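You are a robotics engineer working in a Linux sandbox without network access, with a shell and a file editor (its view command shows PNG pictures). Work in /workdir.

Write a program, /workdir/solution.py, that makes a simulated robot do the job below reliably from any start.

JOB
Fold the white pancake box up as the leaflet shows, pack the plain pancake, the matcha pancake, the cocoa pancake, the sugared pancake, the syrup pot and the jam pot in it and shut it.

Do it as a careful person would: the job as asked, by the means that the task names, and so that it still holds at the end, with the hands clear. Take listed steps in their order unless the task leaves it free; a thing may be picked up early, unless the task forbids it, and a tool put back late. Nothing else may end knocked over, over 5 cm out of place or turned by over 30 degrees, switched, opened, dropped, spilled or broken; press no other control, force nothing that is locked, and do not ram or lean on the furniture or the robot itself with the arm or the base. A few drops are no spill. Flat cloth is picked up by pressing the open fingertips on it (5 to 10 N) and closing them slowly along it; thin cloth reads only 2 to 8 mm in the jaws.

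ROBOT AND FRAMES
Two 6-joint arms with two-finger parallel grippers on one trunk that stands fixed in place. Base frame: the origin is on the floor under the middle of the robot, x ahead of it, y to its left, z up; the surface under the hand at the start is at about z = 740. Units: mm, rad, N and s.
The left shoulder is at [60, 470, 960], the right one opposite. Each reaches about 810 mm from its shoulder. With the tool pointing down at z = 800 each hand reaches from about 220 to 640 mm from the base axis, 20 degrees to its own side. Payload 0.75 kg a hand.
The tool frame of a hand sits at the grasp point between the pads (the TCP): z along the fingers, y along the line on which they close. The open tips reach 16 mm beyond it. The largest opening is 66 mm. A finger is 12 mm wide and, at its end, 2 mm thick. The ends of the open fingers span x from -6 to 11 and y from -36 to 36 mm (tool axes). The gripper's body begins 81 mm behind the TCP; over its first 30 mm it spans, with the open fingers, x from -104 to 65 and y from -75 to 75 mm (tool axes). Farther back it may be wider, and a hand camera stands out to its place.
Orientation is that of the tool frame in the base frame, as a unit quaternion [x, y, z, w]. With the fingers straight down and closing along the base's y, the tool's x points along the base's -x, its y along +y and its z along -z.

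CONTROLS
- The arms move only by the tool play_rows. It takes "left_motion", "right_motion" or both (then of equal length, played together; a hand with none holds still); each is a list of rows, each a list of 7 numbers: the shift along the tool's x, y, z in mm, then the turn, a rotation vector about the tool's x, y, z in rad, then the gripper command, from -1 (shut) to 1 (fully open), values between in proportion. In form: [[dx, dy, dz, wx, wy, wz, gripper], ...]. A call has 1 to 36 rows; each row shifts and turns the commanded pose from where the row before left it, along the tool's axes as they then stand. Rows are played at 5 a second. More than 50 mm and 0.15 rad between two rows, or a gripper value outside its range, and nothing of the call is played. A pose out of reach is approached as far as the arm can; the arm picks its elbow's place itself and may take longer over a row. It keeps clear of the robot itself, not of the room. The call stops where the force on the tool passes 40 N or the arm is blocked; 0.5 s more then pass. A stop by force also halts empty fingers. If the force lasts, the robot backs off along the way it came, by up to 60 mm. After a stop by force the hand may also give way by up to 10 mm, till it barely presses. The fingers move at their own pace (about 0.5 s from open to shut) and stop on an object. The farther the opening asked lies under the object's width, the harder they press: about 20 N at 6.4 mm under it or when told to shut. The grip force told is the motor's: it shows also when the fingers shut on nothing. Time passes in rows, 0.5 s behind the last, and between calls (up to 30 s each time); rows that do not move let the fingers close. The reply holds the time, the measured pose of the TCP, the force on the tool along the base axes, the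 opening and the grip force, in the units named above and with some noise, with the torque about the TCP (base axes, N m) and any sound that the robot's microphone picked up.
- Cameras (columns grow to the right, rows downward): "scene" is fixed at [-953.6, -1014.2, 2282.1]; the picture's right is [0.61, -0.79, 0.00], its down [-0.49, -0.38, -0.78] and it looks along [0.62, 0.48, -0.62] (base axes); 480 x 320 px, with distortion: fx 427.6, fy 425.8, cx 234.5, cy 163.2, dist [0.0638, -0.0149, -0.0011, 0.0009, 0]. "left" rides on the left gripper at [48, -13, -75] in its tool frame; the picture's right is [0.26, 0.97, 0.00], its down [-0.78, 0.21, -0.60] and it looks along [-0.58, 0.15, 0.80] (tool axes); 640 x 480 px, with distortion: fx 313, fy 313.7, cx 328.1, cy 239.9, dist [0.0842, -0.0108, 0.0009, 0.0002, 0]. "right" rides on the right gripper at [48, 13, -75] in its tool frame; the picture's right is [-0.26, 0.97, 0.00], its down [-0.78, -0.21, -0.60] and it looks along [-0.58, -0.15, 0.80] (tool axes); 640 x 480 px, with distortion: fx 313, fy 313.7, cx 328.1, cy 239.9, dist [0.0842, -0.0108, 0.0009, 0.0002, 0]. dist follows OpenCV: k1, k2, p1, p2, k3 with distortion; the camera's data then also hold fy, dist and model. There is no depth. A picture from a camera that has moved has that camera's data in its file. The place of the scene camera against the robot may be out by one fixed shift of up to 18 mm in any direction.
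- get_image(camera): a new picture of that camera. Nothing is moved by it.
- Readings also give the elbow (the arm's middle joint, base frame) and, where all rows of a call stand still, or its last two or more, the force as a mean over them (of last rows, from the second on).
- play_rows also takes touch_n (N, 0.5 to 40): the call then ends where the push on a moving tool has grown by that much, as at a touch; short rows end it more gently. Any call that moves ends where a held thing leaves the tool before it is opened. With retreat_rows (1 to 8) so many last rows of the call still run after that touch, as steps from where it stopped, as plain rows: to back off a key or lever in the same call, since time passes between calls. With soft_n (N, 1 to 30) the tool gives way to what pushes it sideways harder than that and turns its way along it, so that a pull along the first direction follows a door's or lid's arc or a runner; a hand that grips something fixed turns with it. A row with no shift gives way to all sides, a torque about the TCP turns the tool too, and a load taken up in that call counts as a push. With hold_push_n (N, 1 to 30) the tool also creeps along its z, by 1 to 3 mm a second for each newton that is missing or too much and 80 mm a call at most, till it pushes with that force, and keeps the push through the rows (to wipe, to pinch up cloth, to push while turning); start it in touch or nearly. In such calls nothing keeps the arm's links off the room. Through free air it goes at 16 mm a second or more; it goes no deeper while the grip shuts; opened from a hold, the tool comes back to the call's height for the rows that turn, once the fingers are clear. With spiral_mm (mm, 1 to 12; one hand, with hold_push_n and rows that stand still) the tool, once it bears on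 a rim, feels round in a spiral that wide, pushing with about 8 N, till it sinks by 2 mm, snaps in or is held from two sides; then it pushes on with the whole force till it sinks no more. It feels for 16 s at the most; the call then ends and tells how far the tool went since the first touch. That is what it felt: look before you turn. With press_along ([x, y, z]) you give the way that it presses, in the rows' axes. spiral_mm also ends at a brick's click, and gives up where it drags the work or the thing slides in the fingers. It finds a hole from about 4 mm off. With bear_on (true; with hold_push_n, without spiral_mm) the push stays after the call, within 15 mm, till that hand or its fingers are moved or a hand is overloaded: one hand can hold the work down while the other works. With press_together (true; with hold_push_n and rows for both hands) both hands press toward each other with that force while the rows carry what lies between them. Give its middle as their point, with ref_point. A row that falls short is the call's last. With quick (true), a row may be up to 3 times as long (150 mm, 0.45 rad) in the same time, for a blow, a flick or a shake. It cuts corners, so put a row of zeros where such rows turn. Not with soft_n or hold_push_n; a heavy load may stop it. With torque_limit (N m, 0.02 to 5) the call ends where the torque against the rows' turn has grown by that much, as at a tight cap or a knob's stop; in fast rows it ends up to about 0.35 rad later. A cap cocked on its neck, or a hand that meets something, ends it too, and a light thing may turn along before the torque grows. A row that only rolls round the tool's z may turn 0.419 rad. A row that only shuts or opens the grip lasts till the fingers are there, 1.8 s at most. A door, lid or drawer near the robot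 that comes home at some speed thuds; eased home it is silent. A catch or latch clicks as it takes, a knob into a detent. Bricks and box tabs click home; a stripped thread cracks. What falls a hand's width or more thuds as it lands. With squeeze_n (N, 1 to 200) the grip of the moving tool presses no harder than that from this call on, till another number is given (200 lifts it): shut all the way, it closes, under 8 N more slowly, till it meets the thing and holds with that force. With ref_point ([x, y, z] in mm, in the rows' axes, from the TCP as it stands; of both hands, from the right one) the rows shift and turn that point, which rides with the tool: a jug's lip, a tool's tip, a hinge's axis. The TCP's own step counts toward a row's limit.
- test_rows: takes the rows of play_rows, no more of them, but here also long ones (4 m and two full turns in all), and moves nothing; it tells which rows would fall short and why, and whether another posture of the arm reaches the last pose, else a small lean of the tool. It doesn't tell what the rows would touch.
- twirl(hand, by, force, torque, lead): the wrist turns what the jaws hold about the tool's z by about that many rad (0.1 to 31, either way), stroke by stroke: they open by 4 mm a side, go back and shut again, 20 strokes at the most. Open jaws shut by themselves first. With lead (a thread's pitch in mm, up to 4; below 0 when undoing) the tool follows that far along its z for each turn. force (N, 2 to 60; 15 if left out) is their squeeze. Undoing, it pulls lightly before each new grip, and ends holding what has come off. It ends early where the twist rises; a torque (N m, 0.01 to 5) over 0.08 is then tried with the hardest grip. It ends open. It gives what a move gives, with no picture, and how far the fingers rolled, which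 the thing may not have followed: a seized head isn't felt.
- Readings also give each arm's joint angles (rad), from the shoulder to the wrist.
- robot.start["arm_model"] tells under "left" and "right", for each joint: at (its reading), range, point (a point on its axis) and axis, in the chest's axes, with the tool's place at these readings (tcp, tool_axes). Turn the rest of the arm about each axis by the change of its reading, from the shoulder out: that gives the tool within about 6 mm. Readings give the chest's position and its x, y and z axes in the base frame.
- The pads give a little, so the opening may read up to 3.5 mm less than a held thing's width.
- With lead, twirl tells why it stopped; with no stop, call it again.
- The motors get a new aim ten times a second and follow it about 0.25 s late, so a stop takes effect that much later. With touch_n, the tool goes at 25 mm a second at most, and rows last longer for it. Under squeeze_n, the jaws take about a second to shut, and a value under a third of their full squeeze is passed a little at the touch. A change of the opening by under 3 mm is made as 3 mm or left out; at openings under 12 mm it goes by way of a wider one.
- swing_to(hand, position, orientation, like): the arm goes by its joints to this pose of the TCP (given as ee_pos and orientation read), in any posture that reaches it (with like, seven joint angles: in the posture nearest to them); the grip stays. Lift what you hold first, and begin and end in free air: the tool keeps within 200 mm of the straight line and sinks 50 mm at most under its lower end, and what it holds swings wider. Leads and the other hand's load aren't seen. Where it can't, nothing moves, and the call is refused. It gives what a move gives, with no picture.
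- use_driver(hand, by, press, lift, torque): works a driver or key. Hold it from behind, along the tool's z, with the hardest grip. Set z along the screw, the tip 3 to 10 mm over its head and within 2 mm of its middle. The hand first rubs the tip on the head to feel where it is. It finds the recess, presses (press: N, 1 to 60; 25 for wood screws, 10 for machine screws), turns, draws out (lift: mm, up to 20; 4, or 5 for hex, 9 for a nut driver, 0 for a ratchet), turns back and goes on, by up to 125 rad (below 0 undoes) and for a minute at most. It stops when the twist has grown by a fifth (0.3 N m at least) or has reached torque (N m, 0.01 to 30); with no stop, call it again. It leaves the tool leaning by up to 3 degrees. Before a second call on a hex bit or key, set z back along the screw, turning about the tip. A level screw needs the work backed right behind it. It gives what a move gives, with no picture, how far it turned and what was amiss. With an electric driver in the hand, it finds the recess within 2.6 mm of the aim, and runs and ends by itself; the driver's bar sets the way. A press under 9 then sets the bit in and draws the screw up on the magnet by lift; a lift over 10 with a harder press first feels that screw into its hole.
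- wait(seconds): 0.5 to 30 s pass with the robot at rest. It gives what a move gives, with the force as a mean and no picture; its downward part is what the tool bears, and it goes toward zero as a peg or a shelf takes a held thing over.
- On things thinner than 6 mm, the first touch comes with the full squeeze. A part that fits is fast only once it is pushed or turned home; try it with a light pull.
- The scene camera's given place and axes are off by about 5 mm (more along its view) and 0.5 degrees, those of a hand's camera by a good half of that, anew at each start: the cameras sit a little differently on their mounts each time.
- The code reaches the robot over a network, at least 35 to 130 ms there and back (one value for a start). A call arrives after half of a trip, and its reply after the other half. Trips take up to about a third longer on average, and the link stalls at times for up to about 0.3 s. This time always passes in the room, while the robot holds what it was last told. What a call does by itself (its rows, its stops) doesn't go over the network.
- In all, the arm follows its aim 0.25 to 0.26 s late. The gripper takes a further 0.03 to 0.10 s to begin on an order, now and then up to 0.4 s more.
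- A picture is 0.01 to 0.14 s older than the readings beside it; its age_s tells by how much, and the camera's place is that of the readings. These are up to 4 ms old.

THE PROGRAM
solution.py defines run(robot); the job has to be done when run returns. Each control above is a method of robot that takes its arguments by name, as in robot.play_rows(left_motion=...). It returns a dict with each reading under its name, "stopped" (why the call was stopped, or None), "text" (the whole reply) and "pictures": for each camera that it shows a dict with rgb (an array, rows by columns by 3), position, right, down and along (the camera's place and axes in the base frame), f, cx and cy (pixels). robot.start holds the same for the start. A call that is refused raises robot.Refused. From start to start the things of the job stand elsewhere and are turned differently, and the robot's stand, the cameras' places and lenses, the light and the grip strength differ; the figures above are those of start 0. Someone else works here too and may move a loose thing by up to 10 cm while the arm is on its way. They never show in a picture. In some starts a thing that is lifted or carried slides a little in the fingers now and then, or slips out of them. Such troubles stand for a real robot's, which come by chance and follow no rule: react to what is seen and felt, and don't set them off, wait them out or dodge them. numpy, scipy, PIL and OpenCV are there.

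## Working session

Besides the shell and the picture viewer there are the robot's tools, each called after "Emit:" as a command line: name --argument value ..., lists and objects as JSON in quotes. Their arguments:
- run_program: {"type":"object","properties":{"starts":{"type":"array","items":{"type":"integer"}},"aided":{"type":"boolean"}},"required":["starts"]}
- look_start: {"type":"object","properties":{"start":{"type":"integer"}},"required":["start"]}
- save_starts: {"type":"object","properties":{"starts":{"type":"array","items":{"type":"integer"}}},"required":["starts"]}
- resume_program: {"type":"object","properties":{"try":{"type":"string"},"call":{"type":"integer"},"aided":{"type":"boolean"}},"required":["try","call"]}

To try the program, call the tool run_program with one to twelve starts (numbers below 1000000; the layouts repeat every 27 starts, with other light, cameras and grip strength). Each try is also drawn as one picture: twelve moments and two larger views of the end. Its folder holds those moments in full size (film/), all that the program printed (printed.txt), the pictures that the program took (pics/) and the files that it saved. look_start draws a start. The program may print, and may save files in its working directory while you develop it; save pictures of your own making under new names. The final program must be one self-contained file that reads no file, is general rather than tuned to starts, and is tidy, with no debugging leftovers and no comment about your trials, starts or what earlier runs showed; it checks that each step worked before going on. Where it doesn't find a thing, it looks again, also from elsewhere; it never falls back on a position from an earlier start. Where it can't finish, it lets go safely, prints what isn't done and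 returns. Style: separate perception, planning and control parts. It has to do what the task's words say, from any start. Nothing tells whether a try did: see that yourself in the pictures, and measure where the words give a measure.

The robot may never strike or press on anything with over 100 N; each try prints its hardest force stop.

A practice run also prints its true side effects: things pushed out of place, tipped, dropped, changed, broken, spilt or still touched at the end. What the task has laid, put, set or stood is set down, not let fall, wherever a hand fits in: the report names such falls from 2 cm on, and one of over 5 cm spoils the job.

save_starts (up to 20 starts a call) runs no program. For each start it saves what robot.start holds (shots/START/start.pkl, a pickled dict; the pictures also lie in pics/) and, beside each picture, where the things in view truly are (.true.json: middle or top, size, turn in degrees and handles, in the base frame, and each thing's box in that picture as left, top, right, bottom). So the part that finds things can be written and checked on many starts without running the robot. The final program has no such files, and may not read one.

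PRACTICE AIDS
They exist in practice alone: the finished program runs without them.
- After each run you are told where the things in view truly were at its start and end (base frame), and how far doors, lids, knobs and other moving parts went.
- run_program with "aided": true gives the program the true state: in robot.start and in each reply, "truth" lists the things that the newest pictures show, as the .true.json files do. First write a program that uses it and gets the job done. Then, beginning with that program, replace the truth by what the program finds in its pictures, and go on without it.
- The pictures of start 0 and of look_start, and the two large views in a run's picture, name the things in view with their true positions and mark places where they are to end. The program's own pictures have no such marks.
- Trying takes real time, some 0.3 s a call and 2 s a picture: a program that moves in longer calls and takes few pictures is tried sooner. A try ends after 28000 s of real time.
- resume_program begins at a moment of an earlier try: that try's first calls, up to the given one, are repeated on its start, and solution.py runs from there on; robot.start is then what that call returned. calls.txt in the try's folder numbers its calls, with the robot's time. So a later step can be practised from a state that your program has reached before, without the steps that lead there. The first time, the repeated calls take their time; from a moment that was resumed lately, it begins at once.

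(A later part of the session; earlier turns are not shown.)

```bash
cd /workdir; ls; ls src dev; wc -l src/*.py dev/x.py; cat src/00_geometry.py
```

```text
ckpt
dev
pics
runs
shots
solution.py
src
start0
dev:
__pycache__
base.py
cal0.py
cal1.py
cal2.py
cal3.py
ctl.py
fit0.py
fr0.py
fr1.py
last.sh
lay.py
lg
mont.py
old_pinch.txt
plot.py
reach.py
stub_main.py
t1.py
t2.py
t3.py
t4.py
views.py
vis.py
x.py

src:
00_geometry.py
20_see.py
30_control.py
40_plan.py
50_job.py
  188 src/00_geometry.py
  303 src/20_see.py
  169 src/30_control.py
  168 src/40_plan.py
  178 src/50_job.py
   71 dev/x.py
 1077 total
"""Fold the pancake box, pack four pancakes and two pots in it and shut it.

Parts: geometry and models, perception, control, planning, the job.
Lengths are in mm and forces in N; angles are in degrees, except the arms' joints (rad).
"""
import re
from collections import namedtuple

import cv2
import numpy as np
from scipy.linalg import block_diag
from scipy.spatial.transform import Rotation

# ======================================================================================
# Geometry and models
# ======================================================================================

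TABLE = 740.0
HANDS = ("left", "right")


class GiveUp(Exception):
    """A step could not be done."""


def vec(*values):
    return np.array(values, float)


def unit(v):
    return v / np.linalg.norm(v, axis=-1, keepdims=True)


def sind(a):
    return np.sin(np.radians(a))


def cosd(a):
    return np.cos(np.radians(a))


def rot(rotvec):
    return cv2.Rodrigues(np.asarray(rotvec, float))[0]


def rotvec_of(matrix):
    return Rotation.from_matrix(matrix).as_rotvec()


def frame(rotation=np.eye(3), origin=(0, 0, 0)):
    T = np.eye(4)
    T[:3, :3], T[:3, 3] = rotation, origin
    return T


def inverse(T):
    return frame(T[:3, :3].T, -T[:3, :3].T @ T[:3, 3])


def carry(T, points):
    return np.asarray(points, float) @ T[:3, :3].T + T[:3, 3]


def blend(A, B, t):
    turn = rot(t * rotvec_of(A[:3, :3].T @ B[:3, :3]))
    return frame(A[:3, :3] @ turn, A[:3, 3] + t * (B[:3, 3] - A[:3, 3]))


def apart(A, B):
    """Distance (mm) and angle (rad) between two frames."""
    return np.linalg.norm(B[:3, 3] - A[:3, 3]), np.linalg.norm(rotvec_of(A[:3, :3].T @ B[:3, :3]))


def on_table(x, y, yaw):
    return frame(rot([0, 0, np.radians(yaw)]), (x, y, TABLE))


def pointing(heading, tilt, camera):
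    """Tool axes: fingers tilted from straight down toward `heading`, camera on the side `camera`."""
    down = rot([0, 0, np.radians(camera)]) @ np.diag([1.0, -1.0, -1.0])
    return rot(np.radians(tilt) * vec(sind(heading), -cosd(heading), 0)) @ down


SHOULDER = {"left": vec(60, 470, 960), "right": vec(60, -470, 960)}
UPPER_ARM, FOREARM, WRIST_TO_TCP = 305.9, 300.0, 200.0
TIP = frame(origin=(3.4, 0, 16))  # midway between the fingertips, in the tool frame


def forward(hand, q):
    """The tool frame and its Jacobian at the joint angles q."""
    links = [np.eye(3)]
    for angle, axis in zip(q, (2, 1, 1, 2, 1, 2)):
        links.append(links[-1] @ rot(angle * np.eye(3)[axis]))
    elbow = SHOULDER[hand] + UPPER_ARM * links[2][:, 2]
    wrist = elbow + FOREARM * links[3][:, 2]
    tcp = wrist + WRIST_TO_TCP * links[6][:, 2]
    axes = np.array([link[:, k] for link, k in zip(links[1:], (2, 1, 1, 2, 1, 2))])
    pivots = np.array([SHOULDER[hand], SHOULDER[hand], elbow, wrist, wrist, wrist])
    return frame(links[6], tcp), np.c_[np.cross(axes, tcp - pivots), axes].T


def backward(hand, T):
    """Joint angles that give the tool frame T, or stretch toward it."""
    wrist = T[:3, 3] - WRIST_TO_TCP * T[:3, 2] - SHOULDER[hand]
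    elbow = np.arccos(np.clip((wrist @ wrist - UPPER_ARM**2 - FOREARM**2) / (2 * UPPER_ARM * FOREARM), -1, 1))
    waist = np.arctan2(wrist[1], wrist[0])
    shoulder = np.arctan2(np.hypot(*wrist[:2]), wrist[2]) - np.arctan2(
        FOREARM * np.sin(elbow), UPPER_ARM + FOREARM * np.cos(elbow))
    M = (rot([0, 0, waist]) @ rot([0, shoulder + elbow, 0])).T @ T[:3, :3]
    return vec(waist, shoulder, elbow, np.arctan2(M[1, 2], M[0, 2]),
               np.arccos(np.clip(M[2, 2], -1, 1)), np.arctan2(M[2, 1], -M[2, 0]))
def mount(hand, error):
    """How the arm's foot truly sits, against where it is said to."""
    turn = rot(error[15:18])
    return frame(turn, SHOULDER[hand] - turn @ SHOULDER[hand] + error[12:15])


def true_tool(hand, q, error):
    """`error` holds six joint offsets, then shift and turn of the camera and of the arm's foot."""
    return mount(hand, error) @ forward(hand, q + error[:6])[0]


# The blank in its own frame: u across, v from the lid to the front wall, z up from the table.
CARD = 3.0
Panel = namedtuple("Panel", "parent hinge outward outline")


def mirrored(half):
    return half + [(-u, v) for u, v in reversed(half)]


def make_panels():
    panels = {
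        "base": Panel(None, (0, 0), (0, 1), mirrored([(101.5, 81.5), (101.5, -81.5)])),
        "front": Panel("base", (0, 81.5), (0, 1), mirrored([(103.2, 135.7), (103.2, 87), (101.5, 81.5)])),
        "top": Panel("front", (0, 134.6), (0, 1), mirrored([(99.1, 141.4), (99.1, 134.6)])),
        "inner": Panel("top", (0, 141.4), (0, 1), mirrored([(96, 192.6), (99.1, 141.4)])),
        "back": Panel("base", (0, -81.5), (0, -1), mirrored([(101.6, -81.5), (101.6, -135.5)])),
        "lid": Panel("back", (0, -134.6), (0, -1), mirrored([(98, -134.6), (98, -288.6)])),
        "flap": Panel("lid", (0, -287.6), (0, -1), mirrored([(92.8, -287.6), (81, -332.9)])),
    }
    paired = {
        "side": Panel("base", (101.5, 0), (1, 0), [(101.5, 79.1), (154.6, 79.1), (154.6, -79.1), (101.5, -79.1)]),
        "front ear": Panel("side", (129, 78.3), (0, 1),
                           [(104.8, 78.3), (104.8, 138.4), (143, 138.4), (153, 118.5), (153, 78.3)]),
        "back ear": Panel("side", (129, -78.3), (0, -1),
                          [(153, -78.3), (153, -118.5), (143, -138.4), (104.8, -138.4), (104.8, -78.3)]),
        "wing": Panel("lid", (97, -227), (1, 0),
                      [(97, -141), (106.2, -142.8), (115.2, -148.6), (124.3, -158.6), (133.4, -172.8),
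                       (142.3, -190.2), (142.3, -263.8), (97, -281.4)]),
    }
    for which, s in (("near ", -1), ("far ", 1)):
        for name, (parent, hinge, outward, outline) in paired.items():
            panels[which + name] = Panel(which + parent if parent == "side" else parent,
                                         (s * hinge[0], hinge[1]), (s * outward[0], outward[1]),
                                         [(s * u, v) for u, v in outline])
    return panels


PANELS = make_panels()
SLOTS = [[(s * 37.8, 72.8), (s * 74.5, 72.8), (s * 74.5, 77.4), (s * 37.8, 77.4)] for s in (-1, 1)]
TABS = [[(s * 38.6, 192.6), (s * 40.3, 195.7), (s * 71.9, 195.7), (s * 73.6, 192.6)] for s in (-1, 1)]


class Box:
    """Where the box lies (x, y, yaw) and how far each of its creases is folded."""

    def __init__(self, place, folds=None):
        self.place = np.array(place, float)
        self.folds = dict(folds or dict.fromkeys(PANELS, 0.0))

    @property
    def pose(self):
        return on_table(*self.place)

    def folded(self, changes):
        return Box(self.place, {**self.folds, **changes})

    def panel(self, name):
        """The frame that takes points of the flat blank to their place on this panel (box frame)."""
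        parent, hinge, outward, _ = PANELS[name]
        if parent is None:
            return np.eye(4)
        pivot = vec(*hinge, CARD / 2)
        turn = rot(np.radians(self.folds[name]) * vec(outward[1], -outward[0], 0))
        return self.panel(parent) @ frame(turn, pivot - turn @ pivot)
```

```bash
cd /workdir; cat src/20_see.py
```

```text
# ======================================================================================
# Perception
# ======================================================================================

def camera_frame(picture):
    axes = Rotation.from_matrix(np.c_[picture["right"], picture["down"], picture["along"]])
    return frame(axes.as_matrix(), picture["position"])


def warmth(rgb):
    return np.log(rgb[..., 0] / rgb[..., 2])


class View:
    """A hand camera's picture, with the fingers blanked out, and the joint angles it was taken at."""

    def __init__(self, hand, picture, eye, opening):
        self.hand, self.eye = hand, eye
        self.joints = backward(hand, camera_frame(picture) @ inverse(eye))
        self.focal = vec(picture["f"], picture.get("fy", picture["f"]))
        self.centre = vec(picture["cx"], picture["cy"])
        self.dist = vec(*picture.get("dist", np.zeros(5)))
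        self.rgb = cv2.GaussianBlur(picture["rgb"].astype(np.float32), (0, 0), 0.7) + 4
        self.rgb[self.fingers(opening)] = np.nan

    def fingers(self, opening):
        height, width = self.rgb.shape[:2]
        pixels = np.stack(np.meshgrid(np.arange(4, width, 8), np.arange(4, height, 8)), -1)
        x, y, z = carry(self.eye, self.rays(pixels)[..., None, :] * np.arange(24, 130, 2)[:, None]).T
        back, out = 16 - z, abs(y) - opening / 2
        ridge = 11 + 0.33 * back + 0.5 * np.clip(back - 48, 0, 14) - 0.25 * out
        inside = (back > -2) & (out > -2.5) & (out < 5 + 0.55 * back) & (x > -3 - 0.22 * back) & (x < ridge)
        return cv2.resize(np.uint8(inside.any(0).T) * 255, (width, height)) > 0

    def camera(self, error):
        eye = frame(rot(error[9:12]) @ self.eye[:3, :3], self.eye[:3, 3] + error[6:9])
        return true_tool(self.hand, self.joints, error) @ eye

    def rays(self, pixels):
        flat = ((pixels - self.centre) / self.focal).reshape(-1, 1, 2)
        flat = cv2.undistortPoints(flat, np.eye(3), self.dist)[:, 0]
        return unit(np.c_[flat, np.ones(len(flat))]).reshape(*pixels.shape[:-1], 3)

    def project(self, points):
        """Pixels of points given in the camera's frame."""
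        x, y = np.moveaxis(np.clip(points[..., :2] / np.maximum(points[..., 2:], 1), -1.7, 1.7), -1, 0)
        k1, k2, p1, p2, k3 = self.dist
        r = x * x + y * y
        radial = 1 + r * (k1 + r * (k2 + r * k3))
        radial = np.where(r < 2.5, radial, 1)
        return np.stack([x * radial + 2 * p1 * x * y + p2 * (r + 2 * x * x),
                         y * radial + 2 * p2 * x * y + p1 * (r + 2 * y * y)], -1) * self.focal + self.centre

    def colours(self, pixels):
        """Colours at a grid of pixels; NaN where nothing is seen."""
        return cv2.remap(self.rgb, np.float32(pixels), None, cv2.INTER_LINEAR, borderValue=(np.nan,) * 3)

    def colours_at(self, error, points):
        return self.colours(self.project(carry(inverse(self.camera(error)), points)))


# ---- The box's edges: white faces against brown cut edges and the brown table ----------------

NOTHING, FACE, CUT = range(3)
Slab = namedtuple("Slab", "panel normals offsets kinds")
Matches = namedtuple("Matches", "panels points normals targets tried")


def sides_of(outline):
    corners = np.array(outline, float)
    return list(zip(corners, np.roll(corners, -1, 0)))


def make_slab(name, outline):
    creases = [p for key, p in PANELS.items() if p.parent and name in (key, p.parent)]
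    planes = [(0, 0, 1, CARD, FACE), (0, 0, -1, 0, FACE)]
    for a, b in sides_of(outline):
        normal = unit(vec(b[1] - a[1], a[0] - b[0]))
        normal *= np.sign(normal @ (a - np.mean(outline, 0)))
        creased = any(abs(((a + b) / 2 - p.hinge) @ p.outward) < 1.5 for p in creases)
        planes.append((*normal, 0, normal @ a, FACE if creased else CUT))
    planes = np.array(planes)
    return Slab(name, planes[:, :3], planes[:, 3], planes[:, 4])


def make_rims(shapes):
    """For each panel, points along its outline on both faces, each with a neighbour along the outline."""
    rims = {name: [] for name in PANELS}
    for name, outline in shapes:
        for a, b in sides_of(outline):
            count = int(np.linalg.norm(b - a) / 8)
            for t in (np.arange(count) + 0.5) / max(count, 1):
                point = a + t * (b - a)
                rims[name] += [[(*point, z), (*(point + unit(b - a)), z)] for z in (0, CARD)]
    return {name: np.array(points) for name, points in rims.items()}


SHAPES = [(name, panel.outline) for name, panel in PANELS.items()] + [("inner", tab) for tab in TABS]
SLABS = [make_slab(*shape) for shape in SHAPES]
RIMS = make_rims(SHAPES + [("base", slot) for slot in SLOTS])


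def trace(box, origin, rays):
    """What each ray meets first, and how far off (box frame)."""
    kinds, depths = np.full(len(rays), NOTHING), np.full(len(rays), np.inf)
    for slab in SLABS:
        T = box.panel(slab.panel)
        normals = slab.normals @ T[:3, :3].T
        slopes = normals @ rays.T + 1e-12
        cuts = (slab.offsets + normals @ (T[:3, 3] - origin))[:, None] / slopes
        entries = np.where(slopes < 0, cuts, -np.inf)
        entry = entries.max(0)
        hit = (entry > 0) & (entry < depths) & (entry < np.where(slopes > 0, cuts, np.inf).min(0))
        depths[hit], kinds[hit] = entry[hit], slab.kinds[entries[:, hit].argmax(0)]
    u, v, z = (origin + rays * np.minimum(depths, 1e4)[:, None]).T
    (u0, v0), _, (u1, v1), _ = SLOTS[1]
    kinds[(abs(u) > u0) & (abs(u) < u1) & (v > v0) & (v < v1) & (abs(z - CARD) < 0.01)] = CUT
    return kinds, depths


def placed(box, panels, points):
    """Points of the flat blank, each on its panel, in the box's frame."""
    out = np.empty(points.shape)
    for name in set(panels):
        out[panels == name] = carry(box.panel(name), points[panels == name])
    return out


def expected_edges(view, camera, box, names):
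    """The rim points at which the picture should turn from white to brown, and which way it does."""
    panels = np.concatenate([[name] * len(RIMS[name]) for name in names])
    pairs = np.concatenate([RIMS[name] for name in names])
    eye = inverse(box.pose) @ camera
    local = carry(inverse(eye), placed(box, panels, pairs))
    pixels, beside = np.moveaxis(view.project(local), 1, 0)
    normals = unit((beside - pixels)[:, ::-1] * (1, -1) + 1e-9)
    keep = np.flatnonzero(np.isfinite(view.colours(pixels[None])[0, :, 0]))
    if len(keep):
        probes = pixels[keep, None] + normals[keep, None] * vec(-4, -1.5, -0.1, 0.1, 1.5, 4)[:, None]
        kinds, depths = trace(box, eye[:3, 3], view.rays(probes).reshape(-1, 3) @ eye[:3, :3].T)
        white = kinds.reshape(-1, 6) == FACE
        falling = white[:, :3].all(1) & ~white[:, 3:5].any(1)
        rising = white[:, 3:].all(1) & ~white[:, 1:3].any(1)
        normals[keep[rising]] *= -1
        bare = depths.reshape(-1, 6)[:, 2:4].min(1) > np.linalg.norm(local[keep, 0], axis=1) - 3
        keep = keep[(falling | rising) & bare]
    return panels[keep], pairs[keep, 0], normals[keep], pixels[keep]


def match_edges(view, camera, box, reach, names=PANELS):
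    """Look for each expected edge within `reach` pixels."""
    panels, points, normals, pixels = expected_edges(view, camera, box, names)
    if not len(points):
        return Matches(panels, points, normals, pixels, 0)
    step = max(0.5, reach / 30)
    offsets = np.arange(-round(reach / step) - 4, round(reach / step) + 5) * step
    rgb = view.colours(pixels[:, None] + normals[:, None] * offsets[:, None])
    mean = (rgb[:, :-2] + rgb[:, 1:-1] + rgb[:, 2:]) / 3
    inner, outer = mean[:, :-4], mean[:, 4:]
    drop = np.nan_to_num(inner[..., 2] - outer[..., 2])
    browner = (warmth(outer) - warmth(inner) > 0.1) & (drop > 0.15 * inner[..., 2])
    peaks = (drop[:, 1:-1] >= drop[:, :-2]) & (drop[:, 1:-1] > drop[:, 2:]) & browner[:, 1:-1]
    merit = peaks * drop[:, 1:-1] * (1 - 0.4 * abs(offsets[4:-4]) / reach)
    found = np.flatnonzero(peaks.any(1))
    best = merit[found].argmax(1)
    before, at, after = (drop[found, best + k] for k in range(3))
    shift = offsets[4:-4][best] + step * (after - before) / (2 * (2 * at - before - after))
    return Matches(panels[found], points[found], normals[found], pixels[found] + normals[found] * shift[:, None],
                   len(points))


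def misfit(view, camera, box, matches):
    local = carry(inverse(camera) @ box.pose, placed(box, matches.panels, matches.points))
    return ((view.project(local) - matches.targets) * matches.normals).sum(1)


def fit_edges(views, model, start, information, reaches):
    """Fit the numbers from which `model` makes a view's camera and the box, from coarse to fine.

    Gives the numbers, how well they are known, and for each view the share of edges that were found.
    """
    x = start.copy()
    for reach in reaches:
        hessian, slope, shares = information.copy(), information @ (x - start), []
        for view in views:
            matches = match_edges(view, *model(x, view), reach)
            shares.append(len(matches.points) / max(matches.tried, 10))
            if len(matches.points) < 5:
                continue
            errors = misfit(view, *model(x, view), matches)
            jacobian = np.array([misfit(view, *model(x + nudge, view), matches) - errors
                                 for nudge in 1e-4 * np.eye(len(x))]) / 1e-4
            weights = 1 / (1 + (4 * errors / reach) ** 2) / max(1, reach / 3) ** 2
            hessian += (jacobian * weights) @ jacobian.T
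            slope += (jacobian * weights) @ errors
        x -= np.linalg.solve(hessian, slope)
    return x, hessian, np.array(shares)


class Calibration:
    """What is known of both arms' errors, learnt from pictures of the flat blank."""

    def __init__(self):
        spread = np.r_[np.radians([3] * 6), [4] * 3, np.radians([0.5] * 3), [5] * 3, np.radians([1] * 3)]
        self.errors = {hand: np.zeros(18) for hand in HANDS}
        self.information = np.diag(np.tile(spread, 2) ** -2.0)

    def learn(self, views, box, reaches):
        """Fit the errors and the blank's place. None, with nothing learnt, if the pictures disagree."""
        def model(x, view):
            return view.camera(x[3:].reshape(2, 18)[HANDS.index(view.hand)]), Box(x[:3])

        start = np.r_[box.place, self.errors["left"], self.errors["right"]]
        x, hessian, shares = fit_edges(views, model, start, block_diag(np.eye(3) / 50**2, self.information), reaches)
        self.shares = shares
        for hand in HANDS:
            if np.percentile([share for share, view in zip(shares, views) if view.hand == hand], 30) < 0.6:
                return None
        self.errors = dict(zip(HANDS, x[3:].reshape(2, 18)))
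        self.information = np.linalg.inv(np.linalg.inv(hessian)[3:, 3:])
        return Box(x[:3])


def family(name):
    """A panel and all that hangs on it."""
    return [name] + [member for key, panel in PANELS.items() if panel.parent == name for member in family(key)]


def evidence(view, camera, box, names, reach):
    matches = match_edges(view, camera, box, reach, names)
    return len(matches.points) - 0.45 * matches.tried


def find_fold(view, error, box, name, angles):
    """The box with one crease at whichever of the angles shows best."""
    camera = view.camera(error)
    scores = [evidence(view, camera, box.folded({name: angle}), family(name), 3.5) for angle in angles]
    return box.folded({name: angles[np.argmax(np.convolve(scores, (1, 2, 1), "same"))]})


def follow_box(view, error, box, slack, reaches):
    """Fit the box's place, and the creases in `slack` within about that many degrees."""
    def model(x, _):
        return camera, Box(x[:3], {**box.folds, **dict(zip(slack, x[3:]))})

    camera = view.camera(error)
    start = vec(*box.place, *(box.folds[name] for name in slack))
    x, _, shares = fit_edges([view], model, start, np.diag(vec(10, 10, 3, *slack.values()) ** -2), reaches)
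    return model(x, view)[1], shares[0]


# ---- The table from above ---------------------------------------------------------------------

CELL = 5.0
GRID = np.stack(np.meshgrid(np.arange(100, 800, CELL), np.arange(-700, 600, CELL), [TABLE + CARD], indexing="ij"), -1)[:, :, 0]


def map_table(views, errors):
    """For each view and cell of the table: -1 for wood, 1 for something pale, NaN if unseen."""
    layers = []
    for hand in HANDS:
        rgb = np.array([view.colours_at(errors[hand], GRID) for view in views if view.hand == hand])
        tone = warmth(rgb)
        tone[~(rgb.max(-1) > 0.45 * np.nanmedian(rgb[..., 0]))] = np.nan
        pale, wood = np.nanpercentile(tone, (8, 80))
        layers += list(np.sign((pale + wood) / 2 - tone))
    return np.array(layers)


def footprint(place, corner, shape):
    """The flat blank drawn into a grid of cells that begins at `corner`."""
    image = np.zeros(shape, np.uint8)
    for panel in PANELS.values():
        points = carry(on_table(*place), [(*point, 0) for point in panel.outline])[:, :2]
        cv2.fillPoly(image, [np.int32(np.round((points - corner) / CELL))[:, ::-1]], 1)
    return image


def disc(radius):
    return cv2.getStructuringElement(cv2.MORPH_ELLIPSE, (2 * radius + 1,) * 2)


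def find_blank(layers):
    """Roughly where the flat blank lies: pale within its outline, wood around it."""
    half = 80
    seen = np.pad(np.float32(np.nansum(layers, 0) / (np.isfinite(layers).sum(0) + 0.5)), half)
    best = (-np.inf, None)
    for yaw in range(-180, 180, 3):
        inside = footprint((0, 0, yaw), -half * CELL, (2 * half + 1,) * 2)
        around = cv2.dilate(inside, disc(8)) - inside
        scores = cv2.matchTemplate(seen, np.float32(inside / inside.sum() - around / around.sum()), cv2.TM_CCORR)
        cell = np.unravel_index(scores.argmax(), scores.shape)
        best = max(best, (scores[cell], (*GRID[cell][:2], yaw)))
    return Box(best[1])


def find_obstacles(layers, box):
    """Places on the table (x, y) that are neither wood nor the blank."""
    taken = np.uint8((layers > 0).any(0) & ((layers < 0).sum(0) < 0.4 * np.isfinite(layers).sum(0)))
    taken[cv2.dilate(footprint(box.place, GRID[0, 0, :2], taken.shape), disc(2)) > 0] = 0
    return GRID[cv2.morphologyEx(taken, cv2.MORPH_OPEN, disc(1)) > 0][:, :2]
```

```bash
cd /workdir; cat src/30_control.py src/40_plan.py
```

```text
# ======================================================================================
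# Control
# ======================================================================================

# A way point: fingertip frame, opening, and the force that the fingertips are to exert.
Way = namedtuple("Way", "pose grip force", defaults=(None, np.zeros(3)))

JOINT_STIFFNESS = vec(90, 260, 250, 60, 160, 30)  # N m / rad
OPEN = 66.0


class Arm:
    """One soft arm: what it was told, where it is, and how far its command has to lead."""

    def __init__(self, hand, reply):
        self.hand = hand
        self.error = np.zeros(18)
        self.read(reply)
        self.command = self.reading
        self.heading = np.zeros(6)
        self.trim = np.zeros(3)
        self.goal = Way(self.tip, min(self.width, OPEN))

    def read(self, reply):
        turn = Rotation.from_quat(reply[self.hand + "_orientation"]).as_matrix()
        self.reading = frame(turn, reply[self.hand + "_ee_pos"])
        self.joints = backward(self.hand, self.reading)
        self.width = reply[self.hand + "_gripper_width"]
        self.force = vec(*reply[self.hand + "_contact_force"])

    @property
    def tip(self):
        return true_tool(self.hand, self.joints, self.error) @ TIP

    def joints_for(self, tip):
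        return backward(self.hand, inverse(mount(self.hand, self.error)) @ tip @ inverse(TIP)) - self.error[:6]

    def lead(self, q, force):
        """The command that gets the joints to q against sag and friction, exerting `force`."""
        lever = 306 * np.sin(q[1]) + 200 * np.sin(q[1] + q[2])
        T, jacobian = forward(self.hand, q)
        friction = vec(3, 8 + 0.035 * lever, 8, 3.5, 3.5, 0)
        sag = vec(0, -3 - 0.054 * lever, -5, 0.048 * jacobian[2, 3], 0.027 * jacobian[2, 4] - 1, 0)
        push = jacobian[:3].T @ force / JOINT_STIFFNESS
        twist = jacobian @ (self.heading * friction + sag + push) / 1000
        return frame(rot(twist[3:]) @ T[:3, :3], T[:3, 3] + twist[:3] + self.trim)

    def commands(self, path):
        """(command, opening) for each point of a dense path, and two more to come to rest."""
        out, before = [], self.joints_for(self.goal.pose)
        for way in path:
            q = self.joints_for(way.pose)
            self.heading = np.clip(self.heading + (q - before) / 0.001, -1, 1)
            out.append((self.lead(q, way.force), way.grip))
            before = q
        self.goal, self.heading = path[-1], np.zeros(6)
        return out + [out[-1], (self.lead(before, self.goal.force), self.goal.grip)]

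    def densify(self, ways, step):
        path, last = [], self.goal
        for way in ways:
            way = way._replace(grip=last.grip) if way.grip is None else way
            shift, turn = apart(last.pose, way.pose)
            rolls = [self.joints_for(end.pose)[5] for end in (last, way)]
            if turn > 0.5:
                turn = max(turn, abs(rolls[1] - rolls[0]))
            count = int(max(shift / step, turn / min(0.13, step / 110), np.linalg.norm(way.force - last.force) / 7)) + 1
            for t in np.arange(1, count + 1) / count:
                pose = blend(last.pose, way.pose, t)
                if turn > 0.5:  # the wrist has to roll the way round that its stops allow
                    fingers = unit(last.pose[:3, 2] + t * (way.pose[:3, 2] - last.pose[:3, 2]))
                    pose[:3, :3] = Rotation.align_vectors([fingers], [pose[:3, 2]])[0].as_matrix() @ pose[:3, :3]
                    pose = pose @ frame(rot([0, 0, rolls[0] + t * (rolls[1] - rolls[0]) - self.joints_for(pose)[5]]))
                path.append(Way(pose, way.grip, last.force + t * (way.force - last.force)))
            last = way
        return path

    def row_to(self, command, grip):
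        step = inverse(self.command) @ command
        self.command = command
        return [*map(float, step[:3, 3]), *map(float, rotvec_of(step[:3, :3])),
                float(np.clip(2 * grip / OPEN - 1, -1, 1))]


class Rig:
    """Both arms and the link to the robot."""

    def __init__(self, robot):
        self.robot = robot
        self.reply = robot.start
        self.arms = {hand: Arm(hand, robot.start) for hand in HANDS}
        self.heard = ""

    def take(self, reply):
        self.reply = reply
        self.heard += reply["text"]
        for arm in self.arms.values():
            arm.read(reply)

    def move(self, step=20, squeeze=None, carrying=False, **ways):
        """Take the named hands through their way points, `step` mm a row. False if stopped."""
        paths = {hand: self.arms[hand].densify(points, step) for hand, points in ways.items()}
        plans = {hand: self.arms[hand].commands(path) for hand, path in paths.items()}
        ticks, last = [], {hand: self.arms[hand].command for hand in plans}
        for i in range(max(map(len, plans.values()))):
            aims = {hand: plan[min(i, len(plan) - 1)] for hand, plan in plans.items()}
            parts = 1 + max(int(max(np.divide(apart(last[hand], aims[hand][0]), (48, 0.145)))) for hand in aims)
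            ticks += [{hand: (blend(last[hand], aim, (k + 1) / parts), grip) for hand, (aim, grip) in aims.items()}
                      for k in range(parts)]
            last = {hand: aim for hand, (aim, _) in aims.items()}
        if not self.play(ticks, {} if squeeze is None else {"squeeze_n": squeeze}, carrying):
            return False
        for arm in map(self.arms.get, plans):
            if arm.goal.pose[2, 3] > TABLE + 90 and not arm.goal.force.any():
                arm.trim += 0.2 * np.clip((arm.goal.pose - arm.tip)[:3, 3], -3, 3)
        return True

    def play(self, ticks, options, carrying):
        """Play commands, 36 a call. Card that gives way between the jaws ends a call, but not the move."""
        while ticks:
            hands = list(ticks[0])
            motions = {hand + "_motion": [self.arms[hand].row_to(*tick[hand]) for tick in ticks[:36]] for hand in hands}
            self.take(self.robot.play_rows(**motions, **options))
            stop, short = self.reply["stopped"], "out of reach" in self.reply["text"]
            if not stop and not short:
                ticks = ticks[36:]
                continue
            harmless = not short and not carrying and "left the tool" in stop
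            row = re.search(r"row (\d+)", stop or "")
            done = min(len(ticks), int(row.group(1)) if row else 36)
            for hand in hands:
                if harmless:
                    self.swing(hand, ticks[done - 1][hand][0])
                else:
                    self.anchor(hand)
            for hand in set(HANDS) - set(hands) if stop else ():  # a stop resets both arms' commands
                self.swing(hand, self.arms[hand].command)
            if not harmless:
                return False
            ticks = ticks[done:]
        return True

    def swing(self, hand, command):
        for _ in range(3):
            self.take(self.robot.swing_to(hand=hand, position=command[:3, 3].tolist(),
                                          orientation=Rotation.from_matrix(command[:3, :3]).as_quat().tolist(),
                                          like=self.reply[hand + "_joint angles"]))
            if not self.reply["stopped"]:
                self.arms[hand].command = command
                return
        raise GiveUp(f"the {hand} arm is held up")

    def anchor(self, hand):
        """Give the arm an absolute command where it is, so that the rows start from a known one."""
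        arm = self.arms[hand]
        self.swing(hand, arm.lead(arm.joints, np.zeros(3)))
        arm.goal = Way(arm.tip, arm.goal.grip)

    def settle(self, hand, within=1.2, tries=2):
        """Work off what is left between a free hand and its goal."""
        arm = self.arms[hand]
        for _ in range(tries):
            if apart(arm.tip, arm.goal.pose)[0] < within:
                break
            missing = arm.joints_for(arm.goal.pose) - arm.joints
            arm.heading = np.clip(missing / 0.0015, -1, 1)
            self.move(**{hand: [arm.goal]})


# ======================================================================================
# Planning: way points in the box's frame
# ======================================================================================

UP = vec(0, 0, 1)
CLEAR = 95.0  # fingertip height that clears the standing walls


def way(box, point, axes, grip=None, force=(0, 0, 0)):
    return Way(box.pose @ frame(axes, point), grip, box.pose[:3, :3] @ np.asarray(force, float))


def raised(point, height):
    return vec(point[0], point[1], height)


def moved(ways, shift):
    return [w._replace(pose=frame(origin=shift) @ w.pose) for w in ways]


def tip_reach(axes, normal):
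    """How far the shut fingertips stand out from their middle toward a face."""
    return 4.9 * abs(axes[:, 0] @ normal) + 2.0 * abs(axes[:, 1] @ normal)


def outer_pad(axes, inward, grip):
    """From the end of the pad that faces `inward` to midway between the fingertips."""
    across = axes[:, 1] * np.sign(axes[:, 1] @ inward)
    return across * grip / 2 + UP * tip_reach(axes, UP)


def sweep(box, count, folds):
    """The box in `count` even stages while the named creases go through the given angles."""
    return [box.folded({name: np.interp(t, np.linspace(0, 1, len(angles)), angles) for name, angles in folds.items()})
            for t in np.linspace(0, 1, count)]


def plan_pry(stages, panel, edge, axes, push, lift, grip=OPEN):
    """Set a pad on the table against a flat panel's cut edge and swing the edge up by friction."""
    box, inward = stages[0], -vec(*PANELS[panel].outward, 0)
    offset = outer_pad(axes, inward, grip)
    start = vec(*edge, 0) + offset
    reach = [way(box, start - 8 * inward + UP * z, axes, grip) for z in (CLEAR, 10)]
    land = way(box, start - 8 * inward - 2.5 * UP, axes, grip, -4 * UP)
    touch = [way(box, start - 8 * inward, axes, grip, -1 * UP),
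             way(box, start, axes, grip, 4 * inward - 2.5 * UP),
             way(box, start, axes, grip, push * inward - 3 * UP)]
    swing = []
    for i, stage in enumerate(stages):
        T = stage.panel(panel)
        force = T[:3, :3] @ (push * inward + lift * min(1, i / 3) * UP)
        swing.append(way(box, carry(T, (*edge, 0)) + offset, axes, grip, force))
    return reach, land, touch, swing


def plan_push(stages, panel, spot, axes, grips, load):
    """Swing a panel through its stages with one pad's end on its outer face."""
    inward = -vec(*PANELS[panel].outward, 0)
    ways = []
    for stage, grip in zip(stages, np.broadcast_to(grips, len(stages))):
        T = stage.panel(panel)
        point = carry(T, (*spot, 0))
        point[2] = max(point[2], 2.5)
        ways.append(way(stage, point + outer_pad(axes, inward, grip), axes, grip, load * T[:3, 2] * bool(ways)))
    return ways


def plan_roll(box, u):
    """One fingertip leads the inner wall over and down; the other comes to hold the front wall."""
    heel = vec(u, 86, 14)
    ways = []
    rising = sweep(box, 11, {"front": (25, 90, 90), "top": (24, 38, 75), "inner": (0, 12, 22)})
    tucking = sweep(box, 5, {"front": (90, 90), "top": (80, 80), "inner": (25, 62)})
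    for stage in rising + tucking:
        T = stage.panel("inner")
        lead = carry(T, (u, 180, 0))
        other = heel if stage in tucking else lead + 64 * vec(0, cosd(35), -sind(35))
        _, dv, dz = other - lead
        tilt = np.degrees(np.arctan2(-dz, dv))
        axes = pointing(-90, tilt, 180) @ rot([0, -np.radians(np.interp(tilt, (0, 35), (22, 0))), 0])
        push = 4 * T[:3, 2] * ((0, 0, 1) if stage in tucking else bool(ways))
        ways.append(way(box, (lead + other) / 2, axes, np.hypot(dv, dz), push))
    return ways[:len(rising)], ways[len(rising):]


def plan_ear(box, ear, angle):
    """The outer pad pushes the ear round low down, so that the side does not lean in and jam it."""
    s, t = np.sign(PANELS[ear].hinge)
    ways = []
    for a in np.linspace(-15, angle, 12):
        heading = -90 * t - s * t * np.interp(a, (40, 120), (8, -15 * (s > 0)))
        axes = pointing(heading, 35 + 5 * t, 90 * t)
        T = box.folded({ear: a, PANELS[ear].parent: 88}).panel(ear)
        gap = tip_reach(axes, T[:3, 2]) + np.interp(a, (0, 90), (6, 0))
        ways.append(way(box, carry(T, (s * 113, t * 124, -gap)) + outer_pad(axes, vec(-s, 0, 0), 60), axes, 60))
    return ways


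def plan_turn(stages, panel, tip, fingers, camera, depth):
    """Take a panel by its faces, `depth` in from where the fingers come, and lead it through its stages."""
    z = vec(cosd(fingers), sind(fingers), 0)
    x = camera * np.cross(UP, z)
    grasp = frame(np.c_[x, np.cross(z, x), z], (*tip, CARD / 2))
    poses = [stage.pose @ stage.panel(panel) @ grasp for stage in stages]
    return [pose @ frame(origin=(0, 0, -depth)) for pose in poses], poses




def straddle(box, rear, front, lean=0):
    """The ends of the two pads at two points, one behind the other."""
    _, dv, dz = front - rear
    axes = pointing(90, np.degrees(np.arctan2(dz, dv)), 180) @ rot([0, -np.radians(lean), 0])
    return way(box, (rear + front) / 2 - axes[:, 2] * 4.9 * sind(lean), axes, np.hypot(dv, dz))


def outside(box, panel, v, u=0):
    return carry(box.panel(panel), (u, v, 0))


def plan_lid_over(box):
    """The upper finger swings back wall and lid up, sliding down the lid till the lower one backs the wall."""
    ways = []
    stages = sweep(box, 13, {"back": (15, 60, 90, 90), "lid": (15, 22, 28, 55)})
    for i, stage in enumerate(stages):
        front = outside(stage, "lid", np.interp(i, (2, 8), (-265, -188)))
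        tilt = np.interp(i, (8, 12), (62, 46))
        ways.append(straddle(box, front - 64 * vec(0, cosd(tilt), sind(tilt)), front))
    return ways


def plan_tuck(box):
    """One finger bends the flap in behind the front wall, the other one pushes the lid down."""
    bend, lower, press = [], [], []
    for stage in sweep(box, 7, {"back": (90, 90), "lid": (52, 53, 60), "flap": (15, 65, 115)}):
        front = outside(stage, "flap", -318)
        bend.append(straddle(box, front - vec(0, 60, min(0, -(stage.folds["flap"] - 65) / 4)), front, 10))
    for stage in sweep(box, 5, {"back": (90, 90), "lid": (63, 76), "flap": (115, 115)}):
        lower.append(straddle(box, outside(stage, "lid", -230) + 4 * UP, outside(stage, "flap", -318), 10))
    for stage, v in zip(sweep(box, 4, {"back": (90, 90), "lid": (79, 91)}), (72, 78, 80, 80)):
        press.append(straddle(box, outside(stage, "lid", -235), vec(0, v, 61), 10))
    return bend, lower, press


def ease(hand, tip):
    """Degrees that the arm has to spare at this fingertip frame, to its stops and to a straight wrist."""
    q = np.degrees(backward(hand, tip @ inverse(TIP)))
    return min(3 * (80 - q[1]), q[2] - 15, 170 - abs(q[3]), q[4] - 10, 124 - q[4], 170 - abs(q[5]))


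PLACES = {"pot": [(0, -33), (0, 29)], "pancake": [(58, -33), (-58, -33), (58, 29), (-58, 29)]}
GRASP = 8.0  # height of the fingertips over the foot of what they carry


def plan_carry(box, foot, place):
    """Fingertip frames from a thing over the front wall to its place, turning about the vertical only."""
    start, end = foot + GRASP * UP, carry(box.pose, (*place, CARD + GRASP))
    last = box.place[2] - 45

    def path(first):
        stations = [(start, first)]
        stations += [(raised(start + t * (end - start), TABLE + 66 + GRASP), first + t * (last - first))
                     for t in np.linspace(0, 1, 9)]
        return [frame(pointing(heading, 18, heading + 180), point + 2.5 * vec(cosd(heading), sind(heading), 0))
                for point, heading in stations + [(end, last)]]

    turns = sorted(range(-90, 121, 15), key=abs)
    return max((path(last + turn) for turn in turns), key=lambda poses: min(12, *(ease("left", T) for T in poses)))
```

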